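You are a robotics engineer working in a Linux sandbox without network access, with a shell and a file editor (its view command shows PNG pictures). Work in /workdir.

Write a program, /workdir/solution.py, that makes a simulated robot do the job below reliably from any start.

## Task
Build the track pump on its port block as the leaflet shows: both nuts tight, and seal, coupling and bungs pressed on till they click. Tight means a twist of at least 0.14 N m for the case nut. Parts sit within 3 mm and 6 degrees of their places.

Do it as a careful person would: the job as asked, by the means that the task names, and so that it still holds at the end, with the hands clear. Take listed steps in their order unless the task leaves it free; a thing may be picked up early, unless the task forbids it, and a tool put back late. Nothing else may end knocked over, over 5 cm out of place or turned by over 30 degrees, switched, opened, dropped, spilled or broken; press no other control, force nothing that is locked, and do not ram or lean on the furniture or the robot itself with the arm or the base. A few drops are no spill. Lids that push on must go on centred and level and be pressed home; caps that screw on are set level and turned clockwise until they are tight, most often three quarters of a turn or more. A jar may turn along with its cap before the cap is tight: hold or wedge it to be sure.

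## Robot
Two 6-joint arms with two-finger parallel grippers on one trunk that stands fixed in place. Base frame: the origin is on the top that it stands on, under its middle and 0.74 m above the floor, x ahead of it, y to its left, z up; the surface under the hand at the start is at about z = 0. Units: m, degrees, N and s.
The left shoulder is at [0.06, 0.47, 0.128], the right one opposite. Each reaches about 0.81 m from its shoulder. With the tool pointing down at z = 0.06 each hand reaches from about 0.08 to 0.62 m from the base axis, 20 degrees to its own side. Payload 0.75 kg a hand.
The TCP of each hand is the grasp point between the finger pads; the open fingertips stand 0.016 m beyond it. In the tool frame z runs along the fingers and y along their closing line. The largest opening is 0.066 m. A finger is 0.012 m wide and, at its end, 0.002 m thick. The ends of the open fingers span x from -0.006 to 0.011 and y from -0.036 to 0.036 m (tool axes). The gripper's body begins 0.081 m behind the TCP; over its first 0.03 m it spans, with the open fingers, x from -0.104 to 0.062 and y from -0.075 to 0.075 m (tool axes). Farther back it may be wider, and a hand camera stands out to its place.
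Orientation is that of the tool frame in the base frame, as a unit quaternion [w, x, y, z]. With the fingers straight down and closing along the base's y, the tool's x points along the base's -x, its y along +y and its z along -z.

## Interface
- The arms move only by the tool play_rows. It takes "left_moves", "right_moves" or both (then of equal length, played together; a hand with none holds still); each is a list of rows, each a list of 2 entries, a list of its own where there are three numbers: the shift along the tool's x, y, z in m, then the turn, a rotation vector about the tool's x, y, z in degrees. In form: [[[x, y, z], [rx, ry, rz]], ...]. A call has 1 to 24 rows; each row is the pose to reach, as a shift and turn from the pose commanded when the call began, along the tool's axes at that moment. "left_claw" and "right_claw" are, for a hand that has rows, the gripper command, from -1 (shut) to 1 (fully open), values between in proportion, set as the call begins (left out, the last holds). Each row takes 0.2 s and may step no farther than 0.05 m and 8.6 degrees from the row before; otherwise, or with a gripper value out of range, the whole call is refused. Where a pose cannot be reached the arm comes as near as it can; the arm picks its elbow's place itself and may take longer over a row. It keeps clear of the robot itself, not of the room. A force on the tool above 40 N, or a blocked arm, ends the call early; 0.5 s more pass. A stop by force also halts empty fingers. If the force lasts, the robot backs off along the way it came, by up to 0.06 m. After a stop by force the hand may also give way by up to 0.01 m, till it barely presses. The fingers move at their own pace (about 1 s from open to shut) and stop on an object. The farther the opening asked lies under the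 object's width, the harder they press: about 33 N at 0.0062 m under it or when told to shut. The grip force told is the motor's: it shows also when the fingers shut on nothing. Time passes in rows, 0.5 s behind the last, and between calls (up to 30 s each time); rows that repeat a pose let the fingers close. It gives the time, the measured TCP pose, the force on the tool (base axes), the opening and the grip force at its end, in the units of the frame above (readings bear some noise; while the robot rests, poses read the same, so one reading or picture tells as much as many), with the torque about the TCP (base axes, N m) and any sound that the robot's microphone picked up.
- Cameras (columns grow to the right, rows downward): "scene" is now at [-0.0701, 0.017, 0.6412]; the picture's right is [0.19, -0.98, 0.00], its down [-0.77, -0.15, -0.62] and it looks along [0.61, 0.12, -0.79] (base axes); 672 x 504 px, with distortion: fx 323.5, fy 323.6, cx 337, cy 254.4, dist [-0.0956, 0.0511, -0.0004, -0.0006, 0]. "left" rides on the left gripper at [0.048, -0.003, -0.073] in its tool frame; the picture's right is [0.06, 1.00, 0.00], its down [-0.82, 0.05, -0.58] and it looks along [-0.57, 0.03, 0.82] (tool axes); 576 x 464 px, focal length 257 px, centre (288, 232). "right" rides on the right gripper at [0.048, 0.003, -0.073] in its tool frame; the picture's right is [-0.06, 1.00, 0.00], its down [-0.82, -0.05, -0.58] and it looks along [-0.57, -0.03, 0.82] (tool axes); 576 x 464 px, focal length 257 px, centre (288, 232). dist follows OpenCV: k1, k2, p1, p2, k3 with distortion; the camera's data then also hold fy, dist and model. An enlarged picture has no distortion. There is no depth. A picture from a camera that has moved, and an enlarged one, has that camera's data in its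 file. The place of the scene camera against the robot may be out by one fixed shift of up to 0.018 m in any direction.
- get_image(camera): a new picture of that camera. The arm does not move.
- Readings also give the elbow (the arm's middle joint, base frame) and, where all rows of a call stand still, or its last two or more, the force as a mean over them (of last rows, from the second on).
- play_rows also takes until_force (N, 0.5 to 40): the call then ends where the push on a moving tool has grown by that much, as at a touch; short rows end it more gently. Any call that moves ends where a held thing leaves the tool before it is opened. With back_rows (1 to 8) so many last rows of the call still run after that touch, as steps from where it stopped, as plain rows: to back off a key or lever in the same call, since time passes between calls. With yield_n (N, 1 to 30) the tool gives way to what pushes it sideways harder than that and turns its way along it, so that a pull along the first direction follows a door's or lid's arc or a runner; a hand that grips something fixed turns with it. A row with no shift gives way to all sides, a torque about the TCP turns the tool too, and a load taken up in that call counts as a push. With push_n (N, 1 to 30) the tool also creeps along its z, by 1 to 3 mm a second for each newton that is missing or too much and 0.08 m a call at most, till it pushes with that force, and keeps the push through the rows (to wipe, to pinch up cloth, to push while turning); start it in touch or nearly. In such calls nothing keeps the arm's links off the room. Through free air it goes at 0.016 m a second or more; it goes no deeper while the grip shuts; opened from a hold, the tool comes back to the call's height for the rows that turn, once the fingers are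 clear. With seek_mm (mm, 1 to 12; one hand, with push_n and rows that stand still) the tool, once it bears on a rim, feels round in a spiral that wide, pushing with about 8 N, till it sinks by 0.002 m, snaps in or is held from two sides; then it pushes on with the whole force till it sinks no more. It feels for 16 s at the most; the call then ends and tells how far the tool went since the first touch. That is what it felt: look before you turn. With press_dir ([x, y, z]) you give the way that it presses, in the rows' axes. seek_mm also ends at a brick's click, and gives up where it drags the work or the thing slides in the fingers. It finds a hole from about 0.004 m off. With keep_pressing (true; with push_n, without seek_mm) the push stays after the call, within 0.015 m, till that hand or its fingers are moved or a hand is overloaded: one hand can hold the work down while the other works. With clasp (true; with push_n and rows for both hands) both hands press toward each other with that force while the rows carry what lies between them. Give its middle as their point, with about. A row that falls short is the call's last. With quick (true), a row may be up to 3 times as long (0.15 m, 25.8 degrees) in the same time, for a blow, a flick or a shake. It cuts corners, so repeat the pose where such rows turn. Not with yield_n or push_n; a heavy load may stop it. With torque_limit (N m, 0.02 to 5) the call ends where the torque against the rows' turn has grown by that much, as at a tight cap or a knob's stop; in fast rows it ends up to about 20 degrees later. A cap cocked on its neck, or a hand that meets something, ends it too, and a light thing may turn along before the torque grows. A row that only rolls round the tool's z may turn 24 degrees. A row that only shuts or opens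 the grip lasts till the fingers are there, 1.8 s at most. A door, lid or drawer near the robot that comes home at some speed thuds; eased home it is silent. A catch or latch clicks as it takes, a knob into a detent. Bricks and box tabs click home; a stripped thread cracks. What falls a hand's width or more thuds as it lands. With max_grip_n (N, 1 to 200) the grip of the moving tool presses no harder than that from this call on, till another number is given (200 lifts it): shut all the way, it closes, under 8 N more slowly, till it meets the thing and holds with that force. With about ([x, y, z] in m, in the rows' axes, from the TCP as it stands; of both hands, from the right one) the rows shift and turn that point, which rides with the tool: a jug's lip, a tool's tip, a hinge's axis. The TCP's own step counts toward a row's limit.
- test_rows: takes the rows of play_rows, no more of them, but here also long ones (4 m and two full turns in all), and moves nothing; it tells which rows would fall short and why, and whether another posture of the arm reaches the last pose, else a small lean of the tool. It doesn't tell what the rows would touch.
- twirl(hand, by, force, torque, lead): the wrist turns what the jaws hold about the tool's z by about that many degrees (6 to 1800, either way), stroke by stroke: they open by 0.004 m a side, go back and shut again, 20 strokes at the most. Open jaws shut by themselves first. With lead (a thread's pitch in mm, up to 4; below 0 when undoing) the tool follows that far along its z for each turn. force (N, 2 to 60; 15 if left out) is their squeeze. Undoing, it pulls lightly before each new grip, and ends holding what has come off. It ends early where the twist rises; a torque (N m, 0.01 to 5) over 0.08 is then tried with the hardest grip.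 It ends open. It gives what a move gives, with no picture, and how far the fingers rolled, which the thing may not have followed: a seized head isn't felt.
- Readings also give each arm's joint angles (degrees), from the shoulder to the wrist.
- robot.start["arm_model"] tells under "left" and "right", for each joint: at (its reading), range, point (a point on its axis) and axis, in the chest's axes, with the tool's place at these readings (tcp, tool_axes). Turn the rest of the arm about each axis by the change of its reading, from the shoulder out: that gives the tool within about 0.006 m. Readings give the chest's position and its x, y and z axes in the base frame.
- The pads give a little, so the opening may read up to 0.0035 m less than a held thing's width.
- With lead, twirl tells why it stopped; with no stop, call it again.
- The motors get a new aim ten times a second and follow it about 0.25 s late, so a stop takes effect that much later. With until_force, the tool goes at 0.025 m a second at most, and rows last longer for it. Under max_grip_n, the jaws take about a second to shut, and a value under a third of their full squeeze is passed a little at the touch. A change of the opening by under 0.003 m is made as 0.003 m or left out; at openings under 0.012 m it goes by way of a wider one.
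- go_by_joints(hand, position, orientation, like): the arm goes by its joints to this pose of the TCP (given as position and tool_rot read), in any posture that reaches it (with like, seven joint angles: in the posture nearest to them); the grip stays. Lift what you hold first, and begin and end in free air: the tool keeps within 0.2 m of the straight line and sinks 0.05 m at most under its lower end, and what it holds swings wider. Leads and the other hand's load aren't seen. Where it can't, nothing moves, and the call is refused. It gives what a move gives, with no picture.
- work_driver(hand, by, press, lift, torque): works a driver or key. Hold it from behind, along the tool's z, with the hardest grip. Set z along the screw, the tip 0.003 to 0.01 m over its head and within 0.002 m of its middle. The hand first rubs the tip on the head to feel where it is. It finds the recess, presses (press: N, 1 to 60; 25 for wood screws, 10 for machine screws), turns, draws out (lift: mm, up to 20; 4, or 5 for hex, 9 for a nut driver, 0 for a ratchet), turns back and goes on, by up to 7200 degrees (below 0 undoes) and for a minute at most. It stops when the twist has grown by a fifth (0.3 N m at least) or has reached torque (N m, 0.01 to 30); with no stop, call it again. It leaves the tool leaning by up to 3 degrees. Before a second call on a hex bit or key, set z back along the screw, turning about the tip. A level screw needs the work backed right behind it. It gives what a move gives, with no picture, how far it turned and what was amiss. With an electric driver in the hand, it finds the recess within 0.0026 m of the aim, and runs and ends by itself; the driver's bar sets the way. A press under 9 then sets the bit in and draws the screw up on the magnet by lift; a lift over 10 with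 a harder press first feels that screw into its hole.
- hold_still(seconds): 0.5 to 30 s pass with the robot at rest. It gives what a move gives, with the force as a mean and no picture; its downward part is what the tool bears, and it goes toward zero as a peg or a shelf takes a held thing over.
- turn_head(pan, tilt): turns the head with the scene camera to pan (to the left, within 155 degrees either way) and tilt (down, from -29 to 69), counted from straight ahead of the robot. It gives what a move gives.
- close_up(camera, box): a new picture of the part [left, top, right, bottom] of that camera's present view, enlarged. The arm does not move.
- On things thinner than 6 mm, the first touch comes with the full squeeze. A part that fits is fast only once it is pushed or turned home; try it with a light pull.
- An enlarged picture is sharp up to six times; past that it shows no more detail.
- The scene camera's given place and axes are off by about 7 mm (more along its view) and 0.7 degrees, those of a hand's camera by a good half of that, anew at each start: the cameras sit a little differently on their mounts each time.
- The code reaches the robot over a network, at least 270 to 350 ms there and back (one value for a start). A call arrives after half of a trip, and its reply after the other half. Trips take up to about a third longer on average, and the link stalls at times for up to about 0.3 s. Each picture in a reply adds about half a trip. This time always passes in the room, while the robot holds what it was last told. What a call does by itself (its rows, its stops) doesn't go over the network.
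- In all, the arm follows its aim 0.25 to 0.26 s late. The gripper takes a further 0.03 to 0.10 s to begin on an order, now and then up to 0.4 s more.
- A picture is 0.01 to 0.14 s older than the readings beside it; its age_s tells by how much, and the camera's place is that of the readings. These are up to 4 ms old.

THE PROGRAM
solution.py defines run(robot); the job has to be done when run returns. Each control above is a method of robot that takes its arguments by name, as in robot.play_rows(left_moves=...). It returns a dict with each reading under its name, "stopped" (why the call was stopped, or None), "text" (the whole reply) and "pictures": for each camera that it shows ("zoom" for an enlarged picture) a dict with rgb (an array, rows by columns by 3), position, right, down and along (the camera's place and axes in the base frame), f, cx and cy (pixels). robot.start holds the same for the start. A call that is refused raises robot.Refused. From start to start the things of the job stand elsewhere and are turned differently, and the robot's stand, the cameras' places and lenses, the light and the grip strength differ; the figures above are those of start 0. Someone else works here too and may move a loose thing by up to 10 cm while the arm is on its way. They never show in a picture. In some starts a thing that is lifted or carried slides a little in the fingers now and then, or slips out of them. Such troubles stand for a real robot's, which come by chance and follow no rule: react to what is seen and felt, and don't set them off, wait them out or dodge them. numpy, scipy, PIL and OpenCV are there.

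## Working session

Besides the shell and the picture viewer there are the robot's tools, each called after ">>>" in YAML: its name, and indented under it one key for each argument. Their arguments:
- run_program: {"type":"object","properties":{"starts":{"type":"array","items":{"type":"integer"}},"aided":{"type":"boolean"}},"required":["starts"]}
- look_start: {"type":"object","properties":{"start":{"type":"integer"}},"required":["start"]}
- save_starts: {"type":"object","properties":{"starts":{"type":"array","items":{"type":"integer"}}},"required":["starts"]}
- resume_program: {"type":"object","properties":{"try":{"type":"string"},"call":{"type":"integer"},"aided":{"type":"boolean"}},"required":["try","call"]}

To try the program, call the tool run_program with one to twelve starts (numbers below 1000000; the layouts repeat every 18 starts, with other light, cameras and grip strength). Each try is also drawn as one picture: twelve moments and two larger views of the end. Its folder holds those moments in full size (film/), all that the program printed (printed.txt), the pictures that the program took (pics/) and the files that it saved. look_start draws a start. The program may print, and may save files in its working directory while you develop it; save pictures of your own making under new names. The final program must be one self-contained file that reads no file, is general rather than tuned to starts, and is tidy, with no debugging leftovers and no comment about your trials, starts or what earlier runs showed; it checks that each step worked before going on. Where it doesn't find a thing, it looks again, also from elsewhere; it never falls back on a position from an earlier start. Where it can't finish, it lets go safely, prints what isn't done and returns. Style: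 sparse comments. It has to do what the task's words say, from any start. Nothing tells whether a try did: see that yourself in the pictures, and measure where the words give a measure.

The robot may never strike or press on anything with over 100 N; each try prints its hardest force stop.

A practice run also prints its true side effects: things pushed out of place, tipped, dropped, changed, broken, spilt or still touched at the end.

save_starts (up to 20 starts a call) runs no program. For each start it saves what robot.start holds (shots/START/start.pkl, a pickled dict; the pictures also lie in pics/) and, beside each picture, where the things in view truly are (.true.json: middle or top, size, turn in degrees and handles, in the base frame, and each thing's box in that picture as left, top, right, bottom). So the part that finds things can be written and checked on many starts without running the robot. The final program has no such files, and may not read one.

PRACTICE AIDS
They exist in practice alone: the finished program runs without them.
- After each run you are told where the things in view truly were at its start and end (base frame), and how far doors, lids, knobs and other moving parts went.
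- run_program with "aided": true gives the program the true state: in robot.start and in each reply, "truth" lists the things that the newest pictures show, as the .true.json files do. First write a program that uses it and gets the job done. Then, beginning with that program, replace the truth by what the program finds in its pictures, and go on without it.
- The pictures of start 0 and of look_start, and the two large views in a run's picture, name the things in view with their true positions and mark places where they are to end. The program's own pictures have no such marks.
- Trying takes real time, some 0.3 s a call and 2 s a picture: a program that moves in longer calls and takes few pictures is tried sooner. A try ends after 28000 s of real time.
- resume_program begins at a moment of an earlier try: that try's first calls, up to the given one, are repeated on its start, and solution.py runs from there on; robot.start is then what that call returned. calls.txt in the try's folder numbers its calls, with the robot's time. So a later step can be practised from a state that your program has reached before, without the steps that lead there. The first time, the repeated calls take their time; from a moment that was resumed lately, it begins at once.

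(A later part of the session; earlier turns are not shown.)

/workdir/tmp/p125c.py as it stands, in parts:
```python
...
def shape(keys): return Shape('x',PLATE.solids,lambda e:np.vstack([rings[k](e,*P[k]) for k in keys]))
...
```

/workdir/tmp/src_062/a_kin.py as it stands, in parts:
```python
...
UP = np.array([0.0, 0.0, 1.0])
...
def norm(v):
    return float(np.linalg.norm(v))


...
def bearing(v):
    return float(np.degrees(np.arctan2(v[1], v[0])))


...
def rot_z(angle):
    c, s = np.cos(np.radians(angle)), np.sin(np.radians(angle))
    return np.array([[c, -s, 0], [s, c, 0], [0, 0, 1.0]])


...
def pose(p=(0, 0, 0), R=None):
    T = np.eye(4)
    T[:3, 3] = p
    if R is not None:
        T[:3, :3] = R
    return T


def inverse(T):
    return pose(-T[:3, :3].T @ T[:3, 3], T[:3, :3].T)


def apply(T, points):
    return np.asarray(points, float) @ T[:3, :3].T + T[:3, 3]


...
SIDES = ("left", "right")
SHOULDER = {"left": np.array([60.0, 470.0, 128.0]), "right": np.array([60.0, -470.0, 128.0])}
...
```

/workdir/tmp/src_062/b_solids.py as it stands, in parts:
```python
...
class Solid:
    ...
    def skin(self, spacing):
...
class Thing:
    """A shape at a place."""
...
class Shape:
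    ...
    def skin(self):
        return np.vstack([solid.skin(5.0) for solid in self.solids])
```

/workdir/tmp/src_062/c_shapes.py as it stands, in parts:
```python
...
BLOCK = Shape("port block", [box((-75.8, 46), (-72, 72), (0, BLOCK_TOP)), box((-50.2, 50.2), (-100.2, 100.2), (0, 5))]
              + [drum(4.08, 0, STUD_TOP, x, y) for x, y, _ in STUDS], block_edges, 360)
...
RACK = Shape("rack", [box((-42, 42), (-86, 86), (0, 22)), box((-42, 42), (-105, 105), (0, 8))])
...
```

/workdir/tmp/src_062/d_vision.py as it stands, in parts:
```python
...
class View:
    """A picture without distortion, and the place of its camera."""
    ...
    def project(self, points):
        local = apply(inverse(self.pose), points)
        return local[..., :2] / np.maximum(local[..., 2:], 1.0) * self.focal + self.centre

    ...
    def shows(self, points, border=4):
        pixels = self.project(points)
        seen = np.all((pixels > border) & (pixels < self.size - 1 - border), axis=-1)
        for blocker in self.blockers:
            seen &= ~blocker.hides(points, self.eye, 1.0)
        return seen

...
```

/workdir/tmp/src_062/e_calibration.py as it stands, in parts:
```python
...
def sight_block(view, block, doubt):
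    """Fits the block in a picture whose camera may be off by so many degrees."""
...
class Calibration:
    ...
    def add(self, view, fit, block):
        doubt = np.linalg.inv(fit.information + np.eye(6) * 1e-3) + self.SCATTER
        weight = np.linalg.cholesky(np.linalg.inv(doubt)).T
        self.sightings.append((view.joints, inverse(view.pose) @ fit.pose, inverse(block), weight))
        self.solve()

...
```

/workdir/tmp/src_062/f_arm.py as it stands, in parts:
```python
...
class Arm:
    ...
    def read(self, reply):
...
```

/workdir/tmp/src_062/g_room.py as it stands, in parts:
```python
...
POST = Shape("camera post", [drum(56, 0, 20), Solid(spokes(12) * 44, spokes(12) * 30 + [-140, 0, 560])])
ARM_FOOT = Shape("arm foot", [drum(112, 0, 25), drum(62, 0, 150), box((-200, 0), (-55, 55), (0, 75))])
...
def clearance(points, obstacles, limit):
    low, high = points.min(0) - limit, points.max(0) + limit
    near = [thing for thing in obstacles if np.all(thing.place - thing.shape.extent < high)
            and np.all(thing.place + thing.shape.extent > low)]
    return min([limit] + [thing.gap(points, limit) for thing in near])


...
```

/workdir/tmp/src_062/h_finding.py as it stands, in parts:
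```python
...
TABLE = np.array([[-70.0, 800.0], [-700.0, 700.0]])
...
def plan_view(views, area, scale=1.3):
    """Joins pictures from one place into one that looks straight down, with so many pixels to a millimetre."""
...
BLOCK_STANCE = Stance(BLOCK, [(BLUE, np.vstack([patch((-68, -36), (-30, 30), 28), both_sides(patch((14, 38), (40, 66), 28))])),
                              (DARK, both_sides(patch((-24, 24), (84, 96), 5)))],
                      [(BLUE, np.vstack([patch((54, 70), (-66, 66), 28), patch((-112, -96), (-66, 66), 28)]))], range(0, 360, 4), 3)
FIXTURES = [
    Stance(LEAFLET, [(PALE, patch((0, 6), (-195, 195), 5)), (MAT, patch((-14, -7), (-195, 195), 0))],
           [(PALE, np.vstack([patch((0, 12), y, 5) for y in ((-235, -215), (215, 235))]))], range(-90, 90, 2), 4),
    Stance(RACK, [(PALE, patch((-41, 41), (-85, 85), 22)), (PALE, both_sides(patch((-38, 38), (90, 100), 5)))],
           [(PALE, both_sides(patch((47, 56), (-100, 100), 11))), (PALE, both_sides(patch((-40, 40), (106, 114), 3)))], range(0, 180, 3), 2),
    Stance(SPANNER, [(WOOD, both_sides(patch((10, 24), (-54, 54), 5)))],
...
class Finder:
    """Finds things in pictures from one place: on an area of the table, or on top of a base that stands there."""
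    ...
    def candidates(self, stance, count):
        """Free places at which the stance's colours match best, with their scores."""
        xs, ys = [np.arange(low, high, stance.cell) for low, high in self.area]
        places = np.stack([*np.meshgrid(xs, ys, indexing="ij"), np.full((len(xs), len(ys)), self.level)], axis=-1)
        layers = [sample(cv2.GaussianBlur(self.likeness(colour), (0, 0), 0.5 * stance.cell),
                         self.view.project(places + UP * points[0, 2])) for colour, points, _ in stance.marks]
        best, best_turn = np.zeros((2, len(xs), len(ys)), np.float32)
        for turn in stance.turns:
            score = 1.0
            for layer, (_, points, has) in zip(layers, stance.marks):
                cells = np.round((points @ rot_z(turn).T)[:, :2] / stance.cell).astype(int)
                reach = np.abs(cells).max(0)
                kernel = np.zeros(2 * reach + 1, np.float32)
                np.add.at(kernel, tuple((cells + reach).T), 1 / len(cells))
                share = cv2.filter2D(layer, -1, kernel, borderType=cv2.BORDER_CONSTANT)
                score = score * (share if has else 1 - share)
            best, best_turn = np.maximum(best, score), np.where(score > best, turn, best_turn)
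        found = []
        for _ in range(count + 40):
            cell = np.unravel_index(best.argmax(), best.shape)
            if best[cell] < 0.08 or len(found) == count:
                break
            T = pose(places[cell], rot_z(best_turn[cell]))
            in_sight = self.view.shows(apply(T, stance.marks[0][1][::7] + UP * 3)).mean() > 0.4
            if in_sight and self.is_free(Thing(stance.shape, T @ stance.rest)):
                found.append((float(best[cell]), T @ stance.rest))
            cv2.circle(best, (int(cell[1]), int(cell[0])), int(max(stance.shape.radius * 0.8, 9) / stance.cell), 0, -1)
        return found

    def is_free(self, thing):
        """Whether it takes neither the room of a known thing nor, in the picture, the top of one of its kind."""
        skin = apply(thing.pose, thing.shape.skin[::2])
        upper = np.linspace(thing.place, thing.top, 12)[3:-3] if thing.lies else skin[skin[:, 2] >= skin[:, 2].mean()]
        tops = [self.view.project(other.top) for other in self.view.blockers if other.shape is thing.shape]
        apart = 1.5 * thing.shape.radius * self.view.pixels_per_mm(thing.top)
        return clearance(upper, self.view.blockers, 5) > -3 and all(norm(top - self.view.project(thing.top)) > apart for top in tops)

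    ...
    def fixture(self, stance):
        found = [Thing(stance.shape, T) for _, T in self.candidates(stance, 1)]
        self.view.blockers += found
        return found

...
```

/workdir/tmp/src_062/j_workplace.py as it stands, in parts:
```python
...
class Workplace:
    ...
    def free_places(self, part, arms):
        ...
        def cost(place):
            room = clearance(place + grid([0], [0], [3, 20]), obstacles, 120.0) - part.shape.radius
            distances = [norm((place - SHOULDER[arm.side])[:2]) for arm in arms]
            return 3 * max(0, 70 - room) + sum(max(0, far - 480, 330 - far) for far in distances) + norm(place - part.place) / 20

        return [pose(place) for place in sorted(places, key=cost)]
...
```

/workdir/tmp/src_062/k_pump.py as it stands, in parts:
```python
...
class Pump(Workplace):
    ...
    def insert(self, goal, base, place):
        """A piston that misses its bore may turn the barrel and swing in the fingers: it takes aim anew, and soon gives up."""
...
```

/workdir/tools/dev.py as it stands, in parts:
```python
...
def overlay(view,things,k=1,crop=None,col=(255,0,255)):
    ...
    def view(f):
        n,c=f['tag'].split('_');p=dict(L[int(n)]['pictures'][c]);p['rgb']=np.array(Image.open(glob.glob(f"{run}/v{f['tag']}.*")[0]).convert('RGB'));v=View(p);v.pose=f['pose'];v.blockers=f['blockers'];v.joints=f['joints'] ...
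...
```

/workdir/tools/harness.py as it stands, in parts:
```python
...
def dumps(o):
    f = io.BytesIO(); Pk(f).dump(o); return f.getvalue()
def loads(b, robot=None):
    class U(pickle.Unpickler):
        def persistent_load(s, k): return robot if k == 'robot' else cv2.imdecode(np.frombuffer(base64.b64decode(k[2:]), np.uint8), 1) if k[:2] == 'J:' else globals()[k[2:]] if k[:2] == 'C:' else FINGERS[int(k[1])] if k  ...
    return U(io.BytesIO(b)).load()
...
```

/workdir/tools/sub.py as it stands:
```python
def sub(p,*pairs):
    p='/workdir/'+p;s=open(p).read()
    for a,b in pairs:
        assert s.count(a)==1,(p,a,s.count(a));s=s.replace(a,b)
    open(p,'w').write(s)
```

View /workdir/tmp/m1.png

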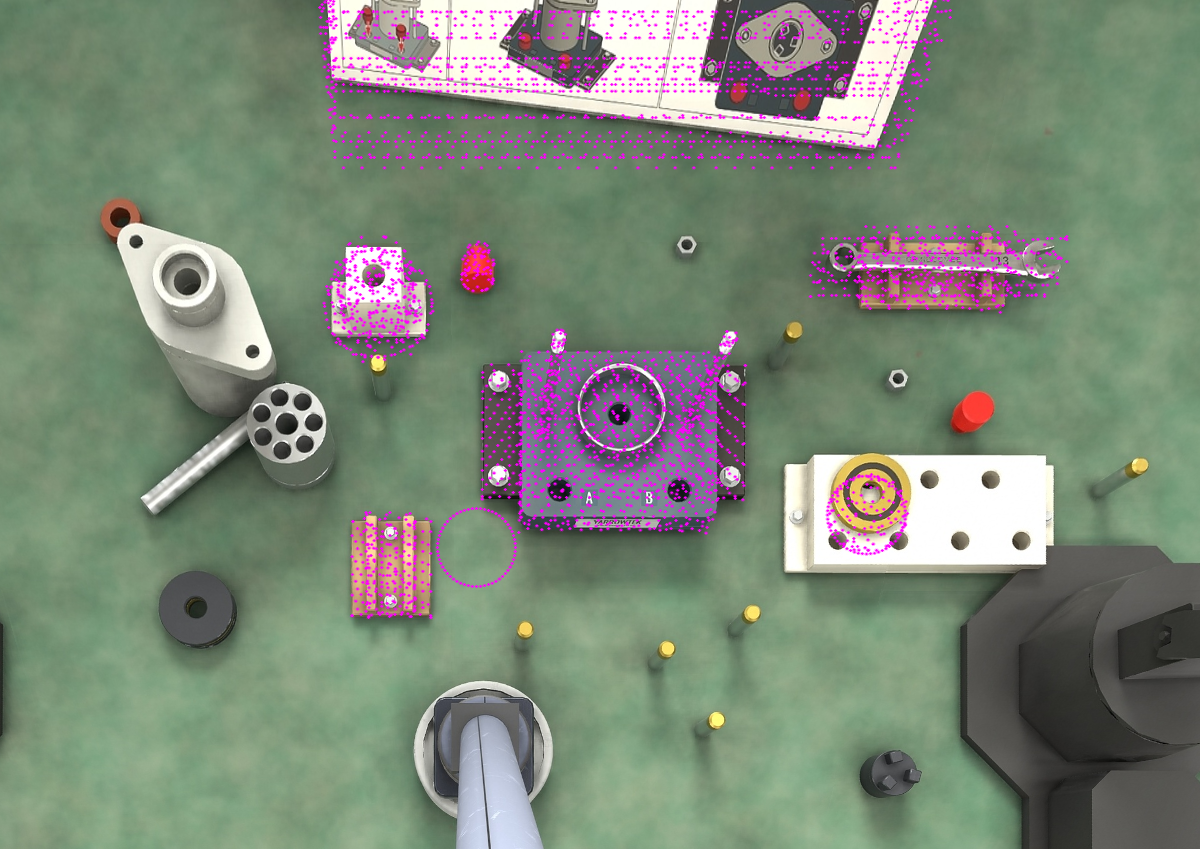

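```bash
cd /workdir && cat > tools/fix.py <<'EOF'
exec(open('/workdir/tools/dev.py').read())
def first_survey(run):
    cache='/workdir/tmp/fs/'+os.path.basename(run)+'.pkl'
    if os.path.exists(cache): return loads(open(cache,'rb').read())
    V=[]
    if os.path.exists(run+'/log.pkl'):
        L=pickle.load(open(run+'/log.pkl','rb'))
        if not L or L[0][0]!=1: return
        for n,name,kw,r in L[:30]:
            if name=='close_up' and kw['camera']=='scene':
                f=glob.glob(f'{run}/v{n:03d}_zoom.*')
                if not f: return
                p=dict(r['pictures']['zoom']);p['rgb']=np.array(Image.open(f[0]).convert('RGB'));V.append(View(p))
            elif V: break
    else:
        for f in sorted(glob.glob(run+'/pics/0[01]?_zoom.png')):
            j=json.load(open(f[:-3]+'json'))
            if j['position'][2]>0.55: V.append(View(dict(j,rgb=np.array(Image.open(f).convert('RGB')))))
    if len(V)<8: return
    fixed=[Thing(POST,pose())]+[Thing(ARM_FOOT,pose(SHOULDER[s]*[1,1,0])) for s in SIDES]
    finder=Finder(V,TABLE,fixed)
    fit=max([sight_block(finder.view,T,3) for _,T in finder.candidates(BLOCK_STANCE,3)],key=lambda f:f.support)
    block=Thing(BLOCK,pose(fit.pose[:3,3]*[1,1,0],rot_z(bearing(fit.pose[:3,0]))));fixed.append(block)
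    sp=block.pose@inverse(fit.pose)@V[0].pose
    for v in V: v.pose=sp
    v=plan_view(V,TABLE+[-60,60]);os.makedirs('/workdir/tmp/fs',exist_ok=True);open(cache,'wb').write(dumps((v,fixed)))
    return v,fixed
if __name__=='__main__':
    seen=set()
    for run in sorted(glob.glob('/workdir/runs/0[3-9]*'))[::-1]:
        s=run.split('start')[1]
        if s in seen: continue
        r=first_survey(run)
        if not r: continue
        seen.add(s);v,fixed=r;F=Finder([v],TABLE,fixed);B=fixed[-1];out=[]
        for st in FIXTURES:
            C=F.candidates(st,2);F.fixture(st)
            out.append('%s '%st.shape.name[:4]+'/'.join('%.2f'%c for c,T in C)+''.join('(%d,%d)'%tuple(apply(inverse(B.pose),T[:3,3])[:2]) for c,T in C[:1]))
        print(os.path.basename(run),'  '.join(out),flush=True)
EOF
time timeout 560 python3 tools/fix.py
```

```text
062_start232 leaf 0.88/0.57(190,43)  rack 0.89/0.21(-66,-233)  span 0.58/0.25(119,-242)  plat 0.57/0.11(-106,168)
062_start231 leaf 0.97/0.57(206,-89)  rack 0.81/0.27(-65,-234)  span 0.59/0.28(120,-245)  plat 0.59/0.13(-106,167)
062_start230 leaf 0.90/0.50(207,-19)  rack 0.88/0.17(-64,-234)  span 0.59/0.26(119,-243)  plat 0.56/0.12(-106,169)
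062_start229 leaf 0.73/0.60(207,-1)  rack 0.28/0.26(433,719)  span 0.67/0.26(120,-241)  plat 0.60/0.11(-104,169)
061_start233 leaf 0.86/0.57(216,35)  rack 0.91/0.30(-66,-234)  span 0.65/0.25(119,-243)  plat 0.60/0.12(-106,167)
061_start228 leaf 0.93/0.67(182,-91)  rack 0.89/0.13(-66,-234)  span 0.61/0.26(119,-242)  plat 0.57/0.12(-105,169)
061_start227 leaf 0.96/0.54(202,-55)  rack 0.86/0.25(-64,-233)  span 0.56/0.27(119,-244)  plat 0.58/0.12(-105,167)
061_start226 leaf 0.94/0.52(215,4)  rack 0.88/0.30(-64,-234)  span 0.55/0.27(119,-244)  plat 0.58/0.12(-105,168)
057_start225 leaf 0.93/0.57(220,-61)  rack 0.77/0.40(-65,-234)  span 0.59/0.26(120,-243)  plat 0.58/0.19(-105,167)
057_start224 leaf 0.94/0.54(215,0)  rack 0.88/0.27(-66,-233)  span 0.61/0.26(119,-242)  plat 0.59/0.23(-105,168)
057_start115 leaf 0.93/0.52(207,10)  rack 0.88/0.18(-65,-234)  span 0.56/0.26(120,-243)  plat 0.57/0.12(-105,169)
057_start114 leaf 0.97/0.50(193,-117)  rack 0.86/0.14(-64,-234)  span 0.59/0.26(121,-243)  plat 0.58/0.11(-105,167)
044_start65 leaf 0.96/0.51(200,-56)  rack 0.85/0.30(-65,-233)  span 0.54/0.25(120,-244)  plat 0.57/0.12(-106,168)
044_start63 leaf 0.97/0.51(216,-58)  rack 0.75/0.17(-65,-234)  span 0.60/0.26(120,-243)  plat 0.59/0.19(-105,168)
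044_start62 leaf 0.90/0.51(217,-1)  rack 0.83/0.16(-65,-234)  span 0.61/0.26(120,-244)  plat 0.58/0.23(-104,168)
044_start61 leaf 0.96/0.53(206,7)  rack 0.89/0.16(-66,-233)  span 0.60/0.26(119,-243)  plat 0.58/0.12(-105,168)
043_start58 leaf 0.88/0.56(206,-105)  rack 0.89/0.15(-65,-233)  span 0.59/0.24(120,-242)  plat 0.57/0.14(-106,167)
043_start57 leaf 0.73/0.57(207,25)  rack 0.88/0.25(-64,-233)  span 0.60/0.25(119,-244)  plat 0.65/0.11(-104,168)
043_start55 leaf 0.87/0.53(199,21)  rack 0.74/0.41(-65,-233)  span 0.58/0.26(118,-242)  plat 0.57/0.12(-106,168)
043_start52 leaf 0.87/0.60(193,42)  rack 0.90/0.22(-64,-235)  span 0.56/0.27(119,-243)  plat 0.58/0.12(-105,169)
040_start7 leaf 0.94/0.58(207,10)  rack 0.80/0.20(-66,-235)  span 0.60/0.26(119,-243)  plat 0.58/0.12(-106,168)
040_start3 leaf 0.67/0.44(206,22)  rack 0.87/0.23(-64,-234)  span 0.56/0.22(121,-244)  plat 0.58/0.10(-105,167)
039_start54 leaf 0.84/0.54(208,0)  rack 0.87/0.28(-65,-234)  span 0.55/0.27(120,-244)  plat 0.56/0.11(-107,167)
039_start53 leaf 0.87/0.48(215,31)  rack 0.87/0.18(-67,-234)  span 0.61/0.24(120,-242)  plat 0.57/0.12(-106,167)
039_start51 leaf 0.98/0.61(209,-89)  rack 0.86/0.27(-65,-234)  span 0.59/0.27(120,-242)  plat 0.59/0.13(-106,167)
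039_start50 leaf 0.90/0.53(207,-22)  rack 0.87/0.34(-65,-234)  span 0.61/0.27(120,-244)  plat 0.58/0.12(-106,169)
037_start49 leaf 0.75/0.59(210,-2)  rack 0.26/0.23(467,717)  span 0.66/0.26(121,-242)  plat 0.60/0.10(-104,169)
037_start48 leaf 0.96/0.68(182,-91)  rack 0.87/0.13(-65,-233)  span 0.60/0.26(120,-243)  plat 0.58/0.11(-105,168)
037_start46 leaf 0.97/0.55(216,4)  rack 0.86/0.26(-64,-233)  span 0.56/0.26(119,-243)  plat 0.57/0.12(-107,168)
037_start42 leaf 0.94/0.49(191,-115)  rack 0.83/0.13(-66,-233)  span 0.59/0.25(119,-243)  plat 0.57/0.11(-106,168)
034_start41 leaf 0.95/0.61(218,4)  rack 0.84/0.26(-65,-234)  span 0.60/0.28(120,-245)  plat 0.60/0.13(-106,167)
034_start38 leaf 0.87/0.53(208,27)  rack 0.87/0.17(-65,-234)  span 0.58/0.25(120,-242)  plat 0.56/0.12(-105,169)
034_start31 leaf 0.74/0.58(210,0)  rack 0.27/0.27(-27,729)  span 0.65/0.26(120,-241)  plat 0.60/0.11(-103,169)
034_start30 leaf 0.95/0.56(184,-90)  rack 0.84/0.13(-66,-234)  span 0.57/0.26(119,-244)  plat 0.57/0.12(-105,169)
033_start25 leaf 0.95/0.55(206,7)  rack 0.89/0.39(-66,-233)  span 0.59/0.26(119,-243)  plat 0.58/0.12(-106,168)
033_start21 leaf 0.74/0.60(207,22)  rack 0.87/0.24(-65,-233)  span 0.62/0.25(120,-245)  plat 0.66/0.12(-106,168)
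033_start20 leaf 0.81/0.64(207,26)  rack 0.88/0.14(-66,-234)  span 0.58/0.25(119,-242)  plat 0.57/0.12(-106,169)
033_start18 leaf 0.83/0.55(211,0)  rack 0.84/0.33(-65,-233)  span 0.56/0.27(120,-244)  plat 0.59/0.12(-106,168)
030_start29 leaf 0.98/0.55(202,-54)  rack 0.88/0.29(-66,-234)  span 0.56/0.27(119,-243)  plat 0.59/0.12(-105,169)
030_start28 leaf 0.93/0.54(219,3)  rack 0.82/0.33(-65,-233)  span 0.56/0.28(120,-243)  plat 0.58/0.12(-106,169)
real	9m20.010s
user	9m18.048s
sys	0m13.678s
```

```bash
cd /workdir && cat > tmp/t.py <<'EOF'
__name__='x';exec(open('/workdir/tools/fix.py').read())
v,fixed=first_survey('/workdir/runs/062_start229');F=Finder([v],TABLE,fixed);B=fixed[-1]
T=B.pose@pose([-65,-234,0]);t=Thing(RACK,T);skin=apply(T,RACK.skin[::2]);upper=skin[skin[:,2]>=skin[:,2].mean()]
print(clearance(upper,F.view.blockers,5),F.view.shows(apply(T,FIXTURES[1].marks[0][1][::7]+UP*3)).mean())
im=overlay(F.view,[apply(fixed[2].pose,s.corners) for s in ARM_FOOT.solids]+[skin],k=2);p=F.view.project(np.array([100,-450,0.]))*2;im.crop((p[0]-500,p[1]-400,p[0]+500,p[1]+400)).save('tmp/m1.png')
EOF
python3 tmp/t.py; grep -n "ARM_FOOT\|^RACK\|^POST\|^PLATE_REST\|^SPANNER" -A1 src/c_shapes.py; sed -n 1,180p src/b_solids.py
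```

```text
-8.0 0.9944196428571429
131:PLATE_REST = Shape("plate rest", [box((-37, 37), (-30, 30), (0, 5)), box((-37, 37), (-18, 18), (0, 16))])
132-SHAFT_STAND = Shape("shaft stand", [drum(28, 0, 40), drum(41, 0, 9)])
--
147:RACK = Shape("rack", [box((-42, 42), (-86, 86), (0, 22)), box((-42, 42), (-105, 105), (0, 8))])
148:SPANNER = Shape("spanner", [box((-26, 26), (-56, 56), (0, 18)), box((-14, 14), (-90, 90), (0, 24))])
149-LEAFLET = Shape("leaflet", [Solid(grid((-3, 250), (-215, 215), [0]), grid((175, 250), (-215, 215), [330]))])


# ---------------------------------------------------------------- solids and their edges

def grid(*ranges):
    return np.array(list(itertools.product(*ranges)), float)


def spokes(count, first=0.0):
    angles = np.radians(first) + np.arange(count) * 2 * np.pi / count
    return np.c_[np.cos(angles), np.sin(angles), np.zeros(count)]


class Solid:
    """A convex body."""

    def __init__(self, *point_sets):
        points = np.vstack(point_sets)
        hull = ConvexHull(points)
        self.corners, self.faces = points[hull.vertices], points[hull.simplices]
        self.planes = np.unique(hull.equations.round(4), axis=0)
        self.low, self.high = points.min(0), points.max(0)

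    def gaps(self, points):
        return (points @ self.planes[:, :3].T + self.planes[:, 3]).max(1)

    def gap(self, points, limit):
        near = points[np.all((points > self.low - limit) & (points < self.high + limit), axis=1)]
        return min(self.gaps(near).min(), limit) if len(near) else limit

    def hides(self, points, eye, margin):
        height = points @ self.planes[:, :3].T + self.planes[:, 3] - margin
        slope = (eye - points) @ self.planes[:, :3].T + 1e-9
        enter = np.where(slope < 0, -height / slope, 0).max(1)
        leave = np.where(slope > 0, -height / slope, 1).min(1)
        return enter < leave

    def ridges(self):
        """Samples along its edges: point, tangent, and the normals of the two faces."""
        hull, rows = ConvexHull(self.corners), []
        for face, side in itertools.product(range(len(hull.simplices)), range(3)):
            normals = hull.equations[[face, hull.neighbors[face, side]], :3]
            if face < hull.neighbors[face, side] and normals[0] @ normals[1] < 0.9999:
                rows.append(line(*self.corners[np.delete(hull.simplices[face], side)], *normals, 1))
        return np.vstack(rows)

    def skin(self, spacing):
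        points = []
        for a, b, c in self.faces:
            count = int(max(norm(b - a), norm(c - a), norm(c - b)) / spacing * 1.5) + 1
            shares = grid(range(count + 1), range(count + 1))
            points.append(a + shares[shares.sum(1) <= count] @ [b - a, c - a] / count)
        points = np.vstack([self.corners] + points)
        keep = np.unique(np.round(points / spacing), axis=0, return_index=True)[1]
        return np.vstack([self.corners, points[keep]])


def box(x, y, z):
    return Solid(grid(x, y, z))


def drum(radius, bottom, top, x=0.0, y=0.0):
    return Solid(*[spokes(20) * radius + [x, y, z] for z in (bottom, top)])


# The change of colour on crossing an edge along its normal.
ANY = np.zeros(3)
LIGHTER = np.ones(3) / 3
DARKER = -LIGHTER
OFF_BRASS = np.array([-0.7, -0.1, 0.5])
OFF_RED = np.array([-0.6, 0.5, 0.1])


def edge(points, tangents, normals, change):
    """One row for each sample: point, tangent, normal, change of colour."""
    return np.hstack([np.broadcast_to(part, points.shape) for part in (points, tangents, normals, change)])


def circle(radius, z, change, x=0.0, y=0.0):
    out = spokes(int(np.clip(radius * 4, 20, 64)))
    return edge(out * radius + [x, y, z], np.cross(UP, out), out, change)


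def line(start, end, normal, change, fewest=4):
    start, end = np.array(start, float), np.array(end, float)
    count = int(np.clip(norm(end - start) / 1.5, fewest, 24))
    shares = (np.arange(count) + 0.5)[:, None] / count
    return edge(start + shares * (end - start), unit(end - start), normal, change)


def outline(corners, change):
    """The edges of a level polygon whose corners run anticlockwise."""
    return np.vstack([line(a + (b - a) * 0.1, b + (a - b) * 0.1, unit(np.cross(b - a, UP)), change)
                      for a, b in zip(corners, np.roll(corners, -1, axis=0))])


def flanks(eye, radius, bottom, top, change, x=0.0, y=0.0):
    """The two lines that bound an upright cylinder as seen from the eye."""
    sight = np.array([eye[0] - x, eye[1] - y, 0.0])
    if norm(sight) < radius * 1.2:
        return np.zeros((0, 12))
    turn = np.degrees(np.arccos(radius / norm(sight)))
    outs = [rot_z(way * turn) @ unit(sight) for way in (1, -1)]
    return np.vstack([line(out * radius + [x, y, bottom], out * radius + [x, y, top], out, change) for out in outs])


def silhouette(solid, eye):
    rows = solid.ridges
    one, other = [((eye - rows[:, :3]) * rows[:, k:k + 3]).sum(1) > 0 for k in (6, 9)]
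    rows = rows[one != other]
    return edge(rows[:, :3], rows[:, 3:6], rows[:, 6:9] + rows[:, 9:], ANY)


def facing(edges, eye):
    level = (eye - edges[:, :3]) * [1, 1, 0]
    return (level * edges[:, 6:9]).sum(1) / np.linalg.norm(eye - edges[:, :3], axis=1)


def near_side(edges, eye):
    return edges[facing(edges, eye) > 0.02]


def far_side(edges, eye):
    return edges[facing(edges, eye) < -0.02]


class Thing:
    """A shape at a place."""

    def __init__(self, shape, T):
        self.shape, self.pose = shape, T

    @property
    def place(self):
        return self.pose[:3, 3]

    @property
    def top(self):
        return apply(self.pose, UP * self.shape.height)

    @property
    def middle(self):
        return (self.place + self.top) / 2

    @property
    def lies(self):
        return tilt_of(self.pose) > 35

    @property
    def corners(self):
        return apply(self.pose, np.vstack([solid.corners for solid in self.shape.solids]))

    def hides(self, points, eye, margin):
        back = inverse(self.pose)
        points, eye = apply(back, points), apply(back, eye)
        return np.any([solid.hides(points, eye, margin) for solid in self.shape.solids], axis=0)

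    def gap(self, points, limit):
        points = apply(inverse(self.pose), points)
        return min(solid.gap(points, limit) for solid in self.shape.solids)


class Shape:
    """Solids with an origin at the middle of their foot; period is the turn after which they look the same."""

    def __init__(self, name, solids, edges=None, period=0.0):
        self.name, self.solids, self.edges, self.period = name, solids, edges, period
        self.height = max(solid.high[2] for solid in solids)
        self.radius = max(np.linalg.norm(solid.corners[:, :2], axis=1).max() for solid in solids)
        self.extent = np.hypot(self.radius, self.height)

    def exposes(self, points, eye):
        """Which of its own points are in sight; the rims of holes lie a little inside the solids."""
        margins = [np.clip(solid.gaps(points) - 0.3, -1.9, -0.45)[:, None] for solid in self.solids]
        return ~np.any([solid.hides(points, eye, margin) for solid, margin in zip(self.solids, margins)], axis=0)

    def skin(self):
        return np.vstack([solid.skin(5.0) for solid in self.solids])
```

View /workdir/tmp/m1.png

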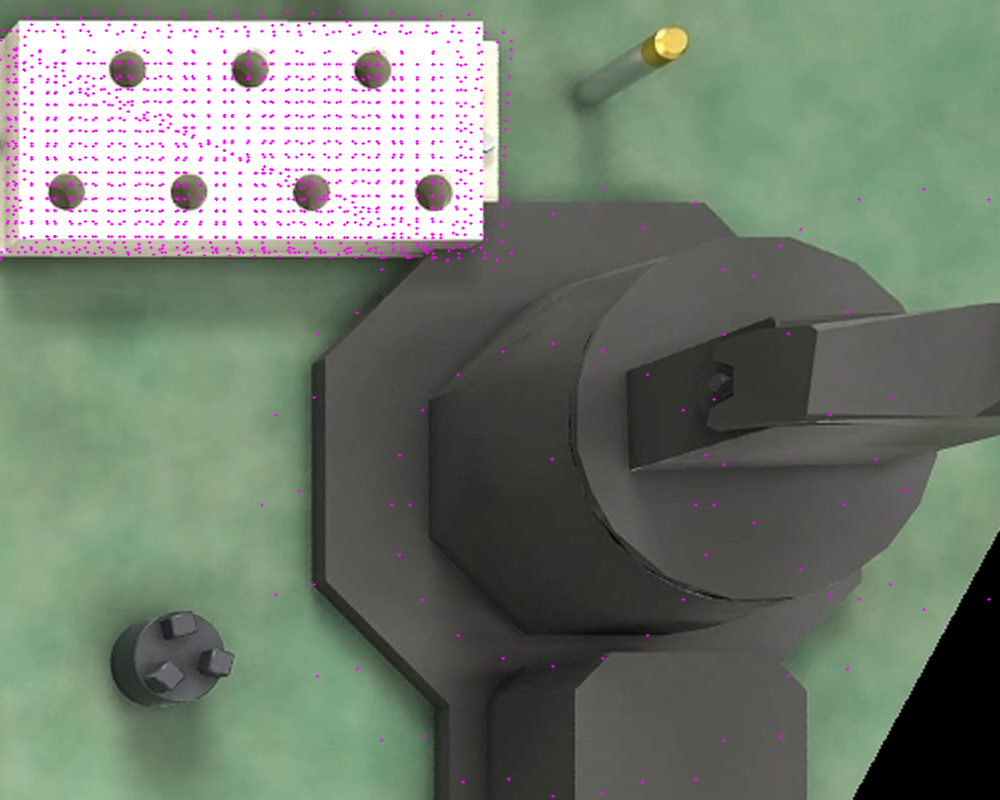

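```bash
cd /workdir && python3 - <<'EOF'
import sys;sys.path.insert(0,'tools')
from sub import sub
sub('src/h_finding.py',("if in_sight and self.is_free(Thing(stance.shape, T @ stance.rest)):","if in_sight and (stance in FIXTURES or self.is_free(Thing(stance.shape, T @ stance.rest))):"))
sub('src/j_workplace.py',("""            distances = [norm((place - SHOULDER[arm.side])[:2]) for arm in arms]
            return 3 * max(0, 70 - room) + sum(max(0, far - 480, 330 - far) for far in distances) + norm(place - part.place) / 20
""","""            stretch = sum(max(0, abs(norm((place - SHOULDER[arm.side])[:2]) - 405) - 75) for arm in arms)
            return 3 * max(0, 70 - room) + 10 * max(0, 10 - room) + stretch + norm(place - part.place) / 20
"""))
EOF
cat > tmp/t.py <<'EOF'
__name__='x';exec(open('/workdir/tools/fix.py').read())
for run in ['062_start229','037_start49','034_start31','057_start225','043_start55','040_start3','033_start25']:
    v,fixed=first_survey('/workdir/runs/'+run);F=Finder([v],TABLE,fixed);B=fixed[-1];out=[]
    for st in FIXTURES:
        C=F.candidates(st,2);F.fixture(st)
        out.append('%s '%st.shape.name[:4]+'/'.join('%.2f'%c for c,T in C)+''.join('(%d,%d)'%tuple(apply(inverse(B.pose),T[:3,3])[:2]) for c,T in C[:1]))
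    print(os.path.basename(run),'  '.join(out),flush=True)
EOF
time python3 tmp/t.py; grep -v "stock\|checkpoint\|settled\|touch with\|SEAT None" runs/062_start230/trace.txt | cut -c1-170 | sed -n 6,100p
```

```text
062_start229 leaf 0.73/0.60(207,-1)  rack 0.89/0.28(-65,-232)  span 0.67/0.26(120,-241)  plat 0.59/0.30(-104,169)
037_start49 leaf 0.74/0.58(210,-2)  rack 0.81/0.27(-64,-233)  span 0.66/0.26(121,-242)  plat 0.59/0.30(-104,169)
034_start31 leaf 0.73/0.58(210,0)  rack 0.86/0.28(-65,-232)  span 0.65/0.25(120,-243)  plat 0.59/0.29(-103,169)
057_start225 leaf 0.92/0.57(220,-61)  rack 0.76/0.41(-65,-234)  span 0.59/0.26(120,-243)  plat 0.57/0.30(-105,167)
043_start55 leaf 0.87/0.54(199,21)  rack 0.74/0.43(-65,-233)  span 0.58/0.26(118,-242)  plat 0.57/0.31(-106,168)
040_start3 leaf 0.67/0.43(206,22)  rack 0.87/0.23(-64,-234)  span 0.55/0.21(121,-244)  plat 0.54/0.18(-105,167)
033_start25 leaf 0.95/0.56(206,7)  rack 0.88/0.39(-66,-233)  span 0.59/0.26(119,-243)  plat 0.59/0.31(-106,168)
[136 222s] layout 14
[136 222s] PICK shaft [436.   222.48   5.  ] left lean 10 cost 4.9 29
[140 237s]   locate shaft 126 0.85 [ 1.55  0.27 -0.93] yaw -0.0 true [0.02 0.23] z[  5. 148.] yaw-90 tilt0
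[143 243s]   lower to 127.9 in 0 [-0.03  0.53  0.09] fz 4.2 w 28.9 
[146 248s]   in hand 14.3 134 0.75 [0.07] [ 0.24 -0.07 -0.31] true [-0.08  0.17] z[ 51. 195.] yaw-90 tilt0 z 50.4
[153 259s] DROP shaft 0.40 [ 84.45 119.66  73.73] -> (array([ 27., 101.,  28.]), 'tilt', 72, [-0.002, 0.059])
[153 259s] TROUBLE the shaft was dropped
[156 266s]   locate shaft 150 0.16 [ -2.02   2.82 -19.63] yaw 0.0 true [29.02 98.18] z[-2. 59.] yaw-58 tilt72
[175 300s] INSPECT shaft [384. 142.   7.] -> ('0.97 merit 216 tilt 72', array([368.9, 143.8,  28.4])) true [-14.02   2.24] z[-2. 59.] yaw-58 tilt72
[244 391s] PICK shaft [373.49 211.8    6.66] left lean 90 cost 21.6 29
[248 409s]   locate shaft 154 0.94 [-0.17  0.96 -0.55] yaw 0.2 true [ -3.75 -68.77] z[-2. 59.] yaw-58 tilt72
[251 415s]   lower to 23.2 in 0 [ 1.12 -0.11 -0.55] fz 3.5 w 28.9 
[254 420s]   in hand 14.3 130 0.91 [0.15] [ 0.07  0.38 -0.51] true [ -3.98 -68.18] z[ 44. 104.] yaw-62 tilt72 z 52.2
[254 420s] RELAY to [155.24 138.72   7.5 ]
[257 428s]   in hand 14.3 130 0.94 [-0.21] [0.09 0.06 0.46] true [ 20.74 -69.56] z[23. 42.] yaw13 tilt90 z 31.8
[261 434s]   lower to 6.0 in 2 [ 0.27  0.62 -0.14] fz -0.3 w 14.3 
[264 439s] PICK shaft [155.24 138.72   7.5 ] left lean 60 cost 20.1 29
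[267 443s]   locate shaft 197 0.85 [ 0.67  1.48 -1.56] yaw 0.0 true [ 19.65 -70.22] z[-1. 16.] yaw16 tilt90
[270 449s]   lower to 2.0 in 0 [0.09 0.06 0.01] fz 2.1 w 29.2 
[273 453s]   in hand 14.3 134 0.84 [0.57] [-0.86 -0.16 -0.15] true [ 20.41 -68.99] z[45. 64.] yaw14 tilt90 z 52.1
[280 468s] DROP shaft 0.55 [-112.16   62.79   54.27] -> (array([-146.,  -79.,    8.]), 'tilt', 90, [-0.001, 0.016])
[280 468s] TROUBLE the shaft was dropped
[283 475s]   locate shaft 146 0.15 [ -1.68   1.95 -24.55] yaw -0.0 
[301 510s] INSPECT shaft [195. -38.   7.] -> ('0.72 merit 163 tilt 90', array([195. , -37.1,   7.5])) true [1.2  1.93] z[-1. 16.] yaw-132 tilt90
[372 607s] PICK shaft [142.08   9.73   7.5 ] right lean 50 cost 22.6 29
[375 623s]   locate shaft 112 0.99 [ 3.32 -0.68 -0.66] yaw 163.6 true [ 51.16 -45.08] z[-1. 16.] yaw-132 tilt90
[380 632s]   lower to 3.5 in 0 [-0.99 -0.76  0.56] fz 6.4 w 28.6 
[383 636s]   in hand 14.3 188 0.70 [-0.59] [-3.29  0.46  2.99] true [ 54.06 -48.55] z[43. 62.] yaw-131 tilt89 z 51.3
[383 636s] RELAY to [150.  70.   0.]
[383 636s] TROUBLE the right arm cannot reach there
[387 644s]   lower to 7.5 in 4 [-1.07 -0.51 -0.99] fz 3.3 w 14.3 
[390 649s] parked
[390 649s] PICK plate [236.98 212.51  16.02] left lean 0 cost 2.4 66.0
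[393 658s]   locate plate 186 0.91 [-0.08  1.19  0.24] yaw -0.0 true [ 0.67 -0.72] z[16. 22.] yaw-90 tilt0
[396 663s]   lower to 18.3 in 0 [0.37 0.19 0.37] fz 3.7 w 65.9 
[399 668s]   in hand 57.0 177 0.92 [0.32] [-0.29  0.22 -0.  ] true [ 0.62 -0.81] z[42. 48.] yaw-89 tilt0 z 42.1
[406 679s] DROP plate 0.15 [-99.54 172.17 108.63] -> (array([-97., 179.,  19.]), 'tilt', 0, [0.016, 0.022])
[406 679s] TROUBLE the valve plate was dropped
[409 687s]   locate plate 174 0.09 [ 3.1  -1.8   4.21] yaw -0.0 
[428 717s] INSPECT plate [245. 222.  19.] -> ('0.97 merit 506 tilt 0', array([244.5, 222.4,  19. ])) true [0.98 0.3 ] z[16. 22.] yaw-87 tilt0
[498 811s] PICK plate [244.59 221.68  16.02] left lean 0 cost 6.6 66.0
[501 827s]   locate plate 187 0.88 [0.09 1.03 0.05] yaw -0.0 true [ 0.88 -0.73] z[16. 22.] yaw-87 tilt0
[504 832s]   lower to 18.1 in 0 [-0.88  0.7  -0.92] fz 4.7 w 65.9 
[507 836s]   in hand 57.0 178 0.94 [0.09] [-0.49  0.1  -0.13] true [ 0.04 -1.01] z[42. 48.] yaw-87 tilt0 z 42.1
[510 844s]    ! play_rows None ['heard: thud']
[514 851s] DROP plate 0.68 [-26.07  54.04 157.02] -> (array([-33.,  53.,  33.]), 'tilt', 180, [0.03, 0.036])
[514 851s] TROUBLE the valve plate was dropped
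[517 859s]   locate plate 173 0.09 [ 1.15 -3.21  4.09] yaw -0.0 true [-34.15  56.21] z[30. 36.] yaw-52 tilt180
[531 865s] arrivals [[310.0, 94.0, 31.0]]
[536 892s] INSPECT plate [310.  94.  31.] -> ('0.99 merit 381 tilt 179', array([309. ,  96.5,  30.8])) true [-0.39  1.75] z[30. 36.] yaw-52 tilt180
[605 986s] PICK plate [309.01  96.5   33.8 ] left lean 120 cost 49.6 66.0
[609 1008s]   locate plate 230 0.54 [-0.12  0.01  1.7 ] yaw 0.9 true [ 0.68 -0.54] z[30. 36.] yaw-52 tilt180
[615 1018s]   lower to 34.8 in 1 [ 0.12 -3.38  0.83] fz 1.0 w 65.9 
[616 1025s] TROUBLE the valve plate is not in the fingers
[623 1039s]   locate plate 171 0.06 [3.19 2.68 4.15] yaw -0.0 true [-36.19  48.32] z[30. 36.] yaw-50 tilt180
[637 1046s] arrivals [[311.0, 92.0, 31.0]]
[642 1072s] INSPECT plate [311.  92.  31.] -> ('0.95 merit 356 tilt 179', array([309.5,  94.4,  30.7])) true [-0.95  1.61] z[30. 36.] yaw-50 tilt180
[711 1167s] PICK plate [309.51  94.39  33.73] left lean 120 cost 50.1 66.0
[715 1194s]   locate plate 229 0.53 [0.09 0.17 1.48] yaw -0.1 true [-0.03 -0.58] z[30. 36.] yaw-50 tilt180
[719 1201s]   lower to 34.5 in 1 [ 0.18 -1.01  1.74] fz 5.1 w 65.9 
[720 1208s] TROUBLE the valve plate is not in the fingers
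[727 1222s]   locate plate 168 0.07 [3.38 2.39 4.15] yaw -0.0 true [-36.38  48.61] z[30. 36.] yaw-49 tilt180
[741 1228s] arrivals [[311.0, 92.0, 31.0]]
[746 1255s] INSPECT plate [311.  92.  31.] -> ('0.96 merit 364 tilt 179', array([309.6,  94.6,  30.8])) true [-1.1   1.55] z[30. 36.] yaw-49 tilt180
[815 1349s] PICK plate [309.61  94.63  33.8 ] left lean 120 cost 49.6 66.0
[819 1375s]   locate plate 229 0.50 [-0.12  0.04  1.42] yaw 0.8 true [ 0.08 -0.69] z[30. 36.] yaw-49 tilt180
[822 1381s]   lower to 34.5 in 0 [ 0.48 -1.24  0.95] fz 5.5 w 65.9 
[823 1388s] TROUBLE the valve plate is not in the fingers
[830 1401s]   locate plate 173 0.06 [2.95 2.67 4.02] yaw 0.0 true [-35.95  48.33] z[30. 36.] yaw-50 tilt180
[844 1408s] arrivals [[310.0, 92.0, 31.0]]
[849 1435s] INSPECT plate [310.  92.  31.] -> ('0.95 merit 351 tilt 179', array([309.4,  94.5,  30.8])) true [-0.71  1.59] z[30. 36.] yaw-50 tilt180
[918 1528s] PICK plate [309.42  94.47  33.77] left lean 120 cost 49.8 66.0
[921 1555s]   locate plate 234 0.46 [0.06 0.27 1.74] yaw 11.9 true [ 0.08 -0.76] z[30. 36.] yaw-50 tilt180
[925 1562s]   lower to 34.8 in 1 [0.57 0.03 7.38] fz 9.0 w 65.1 
[926 1565s] TROUBLE the valve plate is not in the fingers
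[932 1578s]   locate plate 171 0.06 [3.38 2.42 3.96] yaw -0.0 true [-36.38  49.58] z[30. 36.] yaw-50 tilt180
[946 1584s] arrivals [[310.0, 93.0, 31.0]]
[951 1612s] INSPECT plate [310.  93.  31.] -> ('0.96 merit 362 tilt 179', array([309.4,  94.7,  31.2])) true [-0.9   2.42] z[30. 36.] yaw-50 tilt180
[1020 1706s] PICK plate [309.41  94.69  34.18] left lean 120 cost 46.7 66.0
[1023 1734s]   locate plate 232 0.46 [-0.21 -0.06  1.13] yaw 3.7 true [0.36 0.35] z[30. 36.] yaw-50 tilt180
[1026 1739s]   lower to 34.6 in 0 [ 0.64 -0.43 -0.5 ] fz 3.4 w 65.9 
[1027 1746s] TROUBLE the valve plate is not in the fingers
[1034 1763s]   locate plate 169 0.08 [ 2.09 -2.7   4.09] yaw 0.0 true [-35.09  53.7 ] z[30. 36.] yaw-50 tilt180
[1034 1763s] END budget
[1035 1769s] END drops 4
real	1m11.558s
user	1m11.519s
sys	0m0.372s
```

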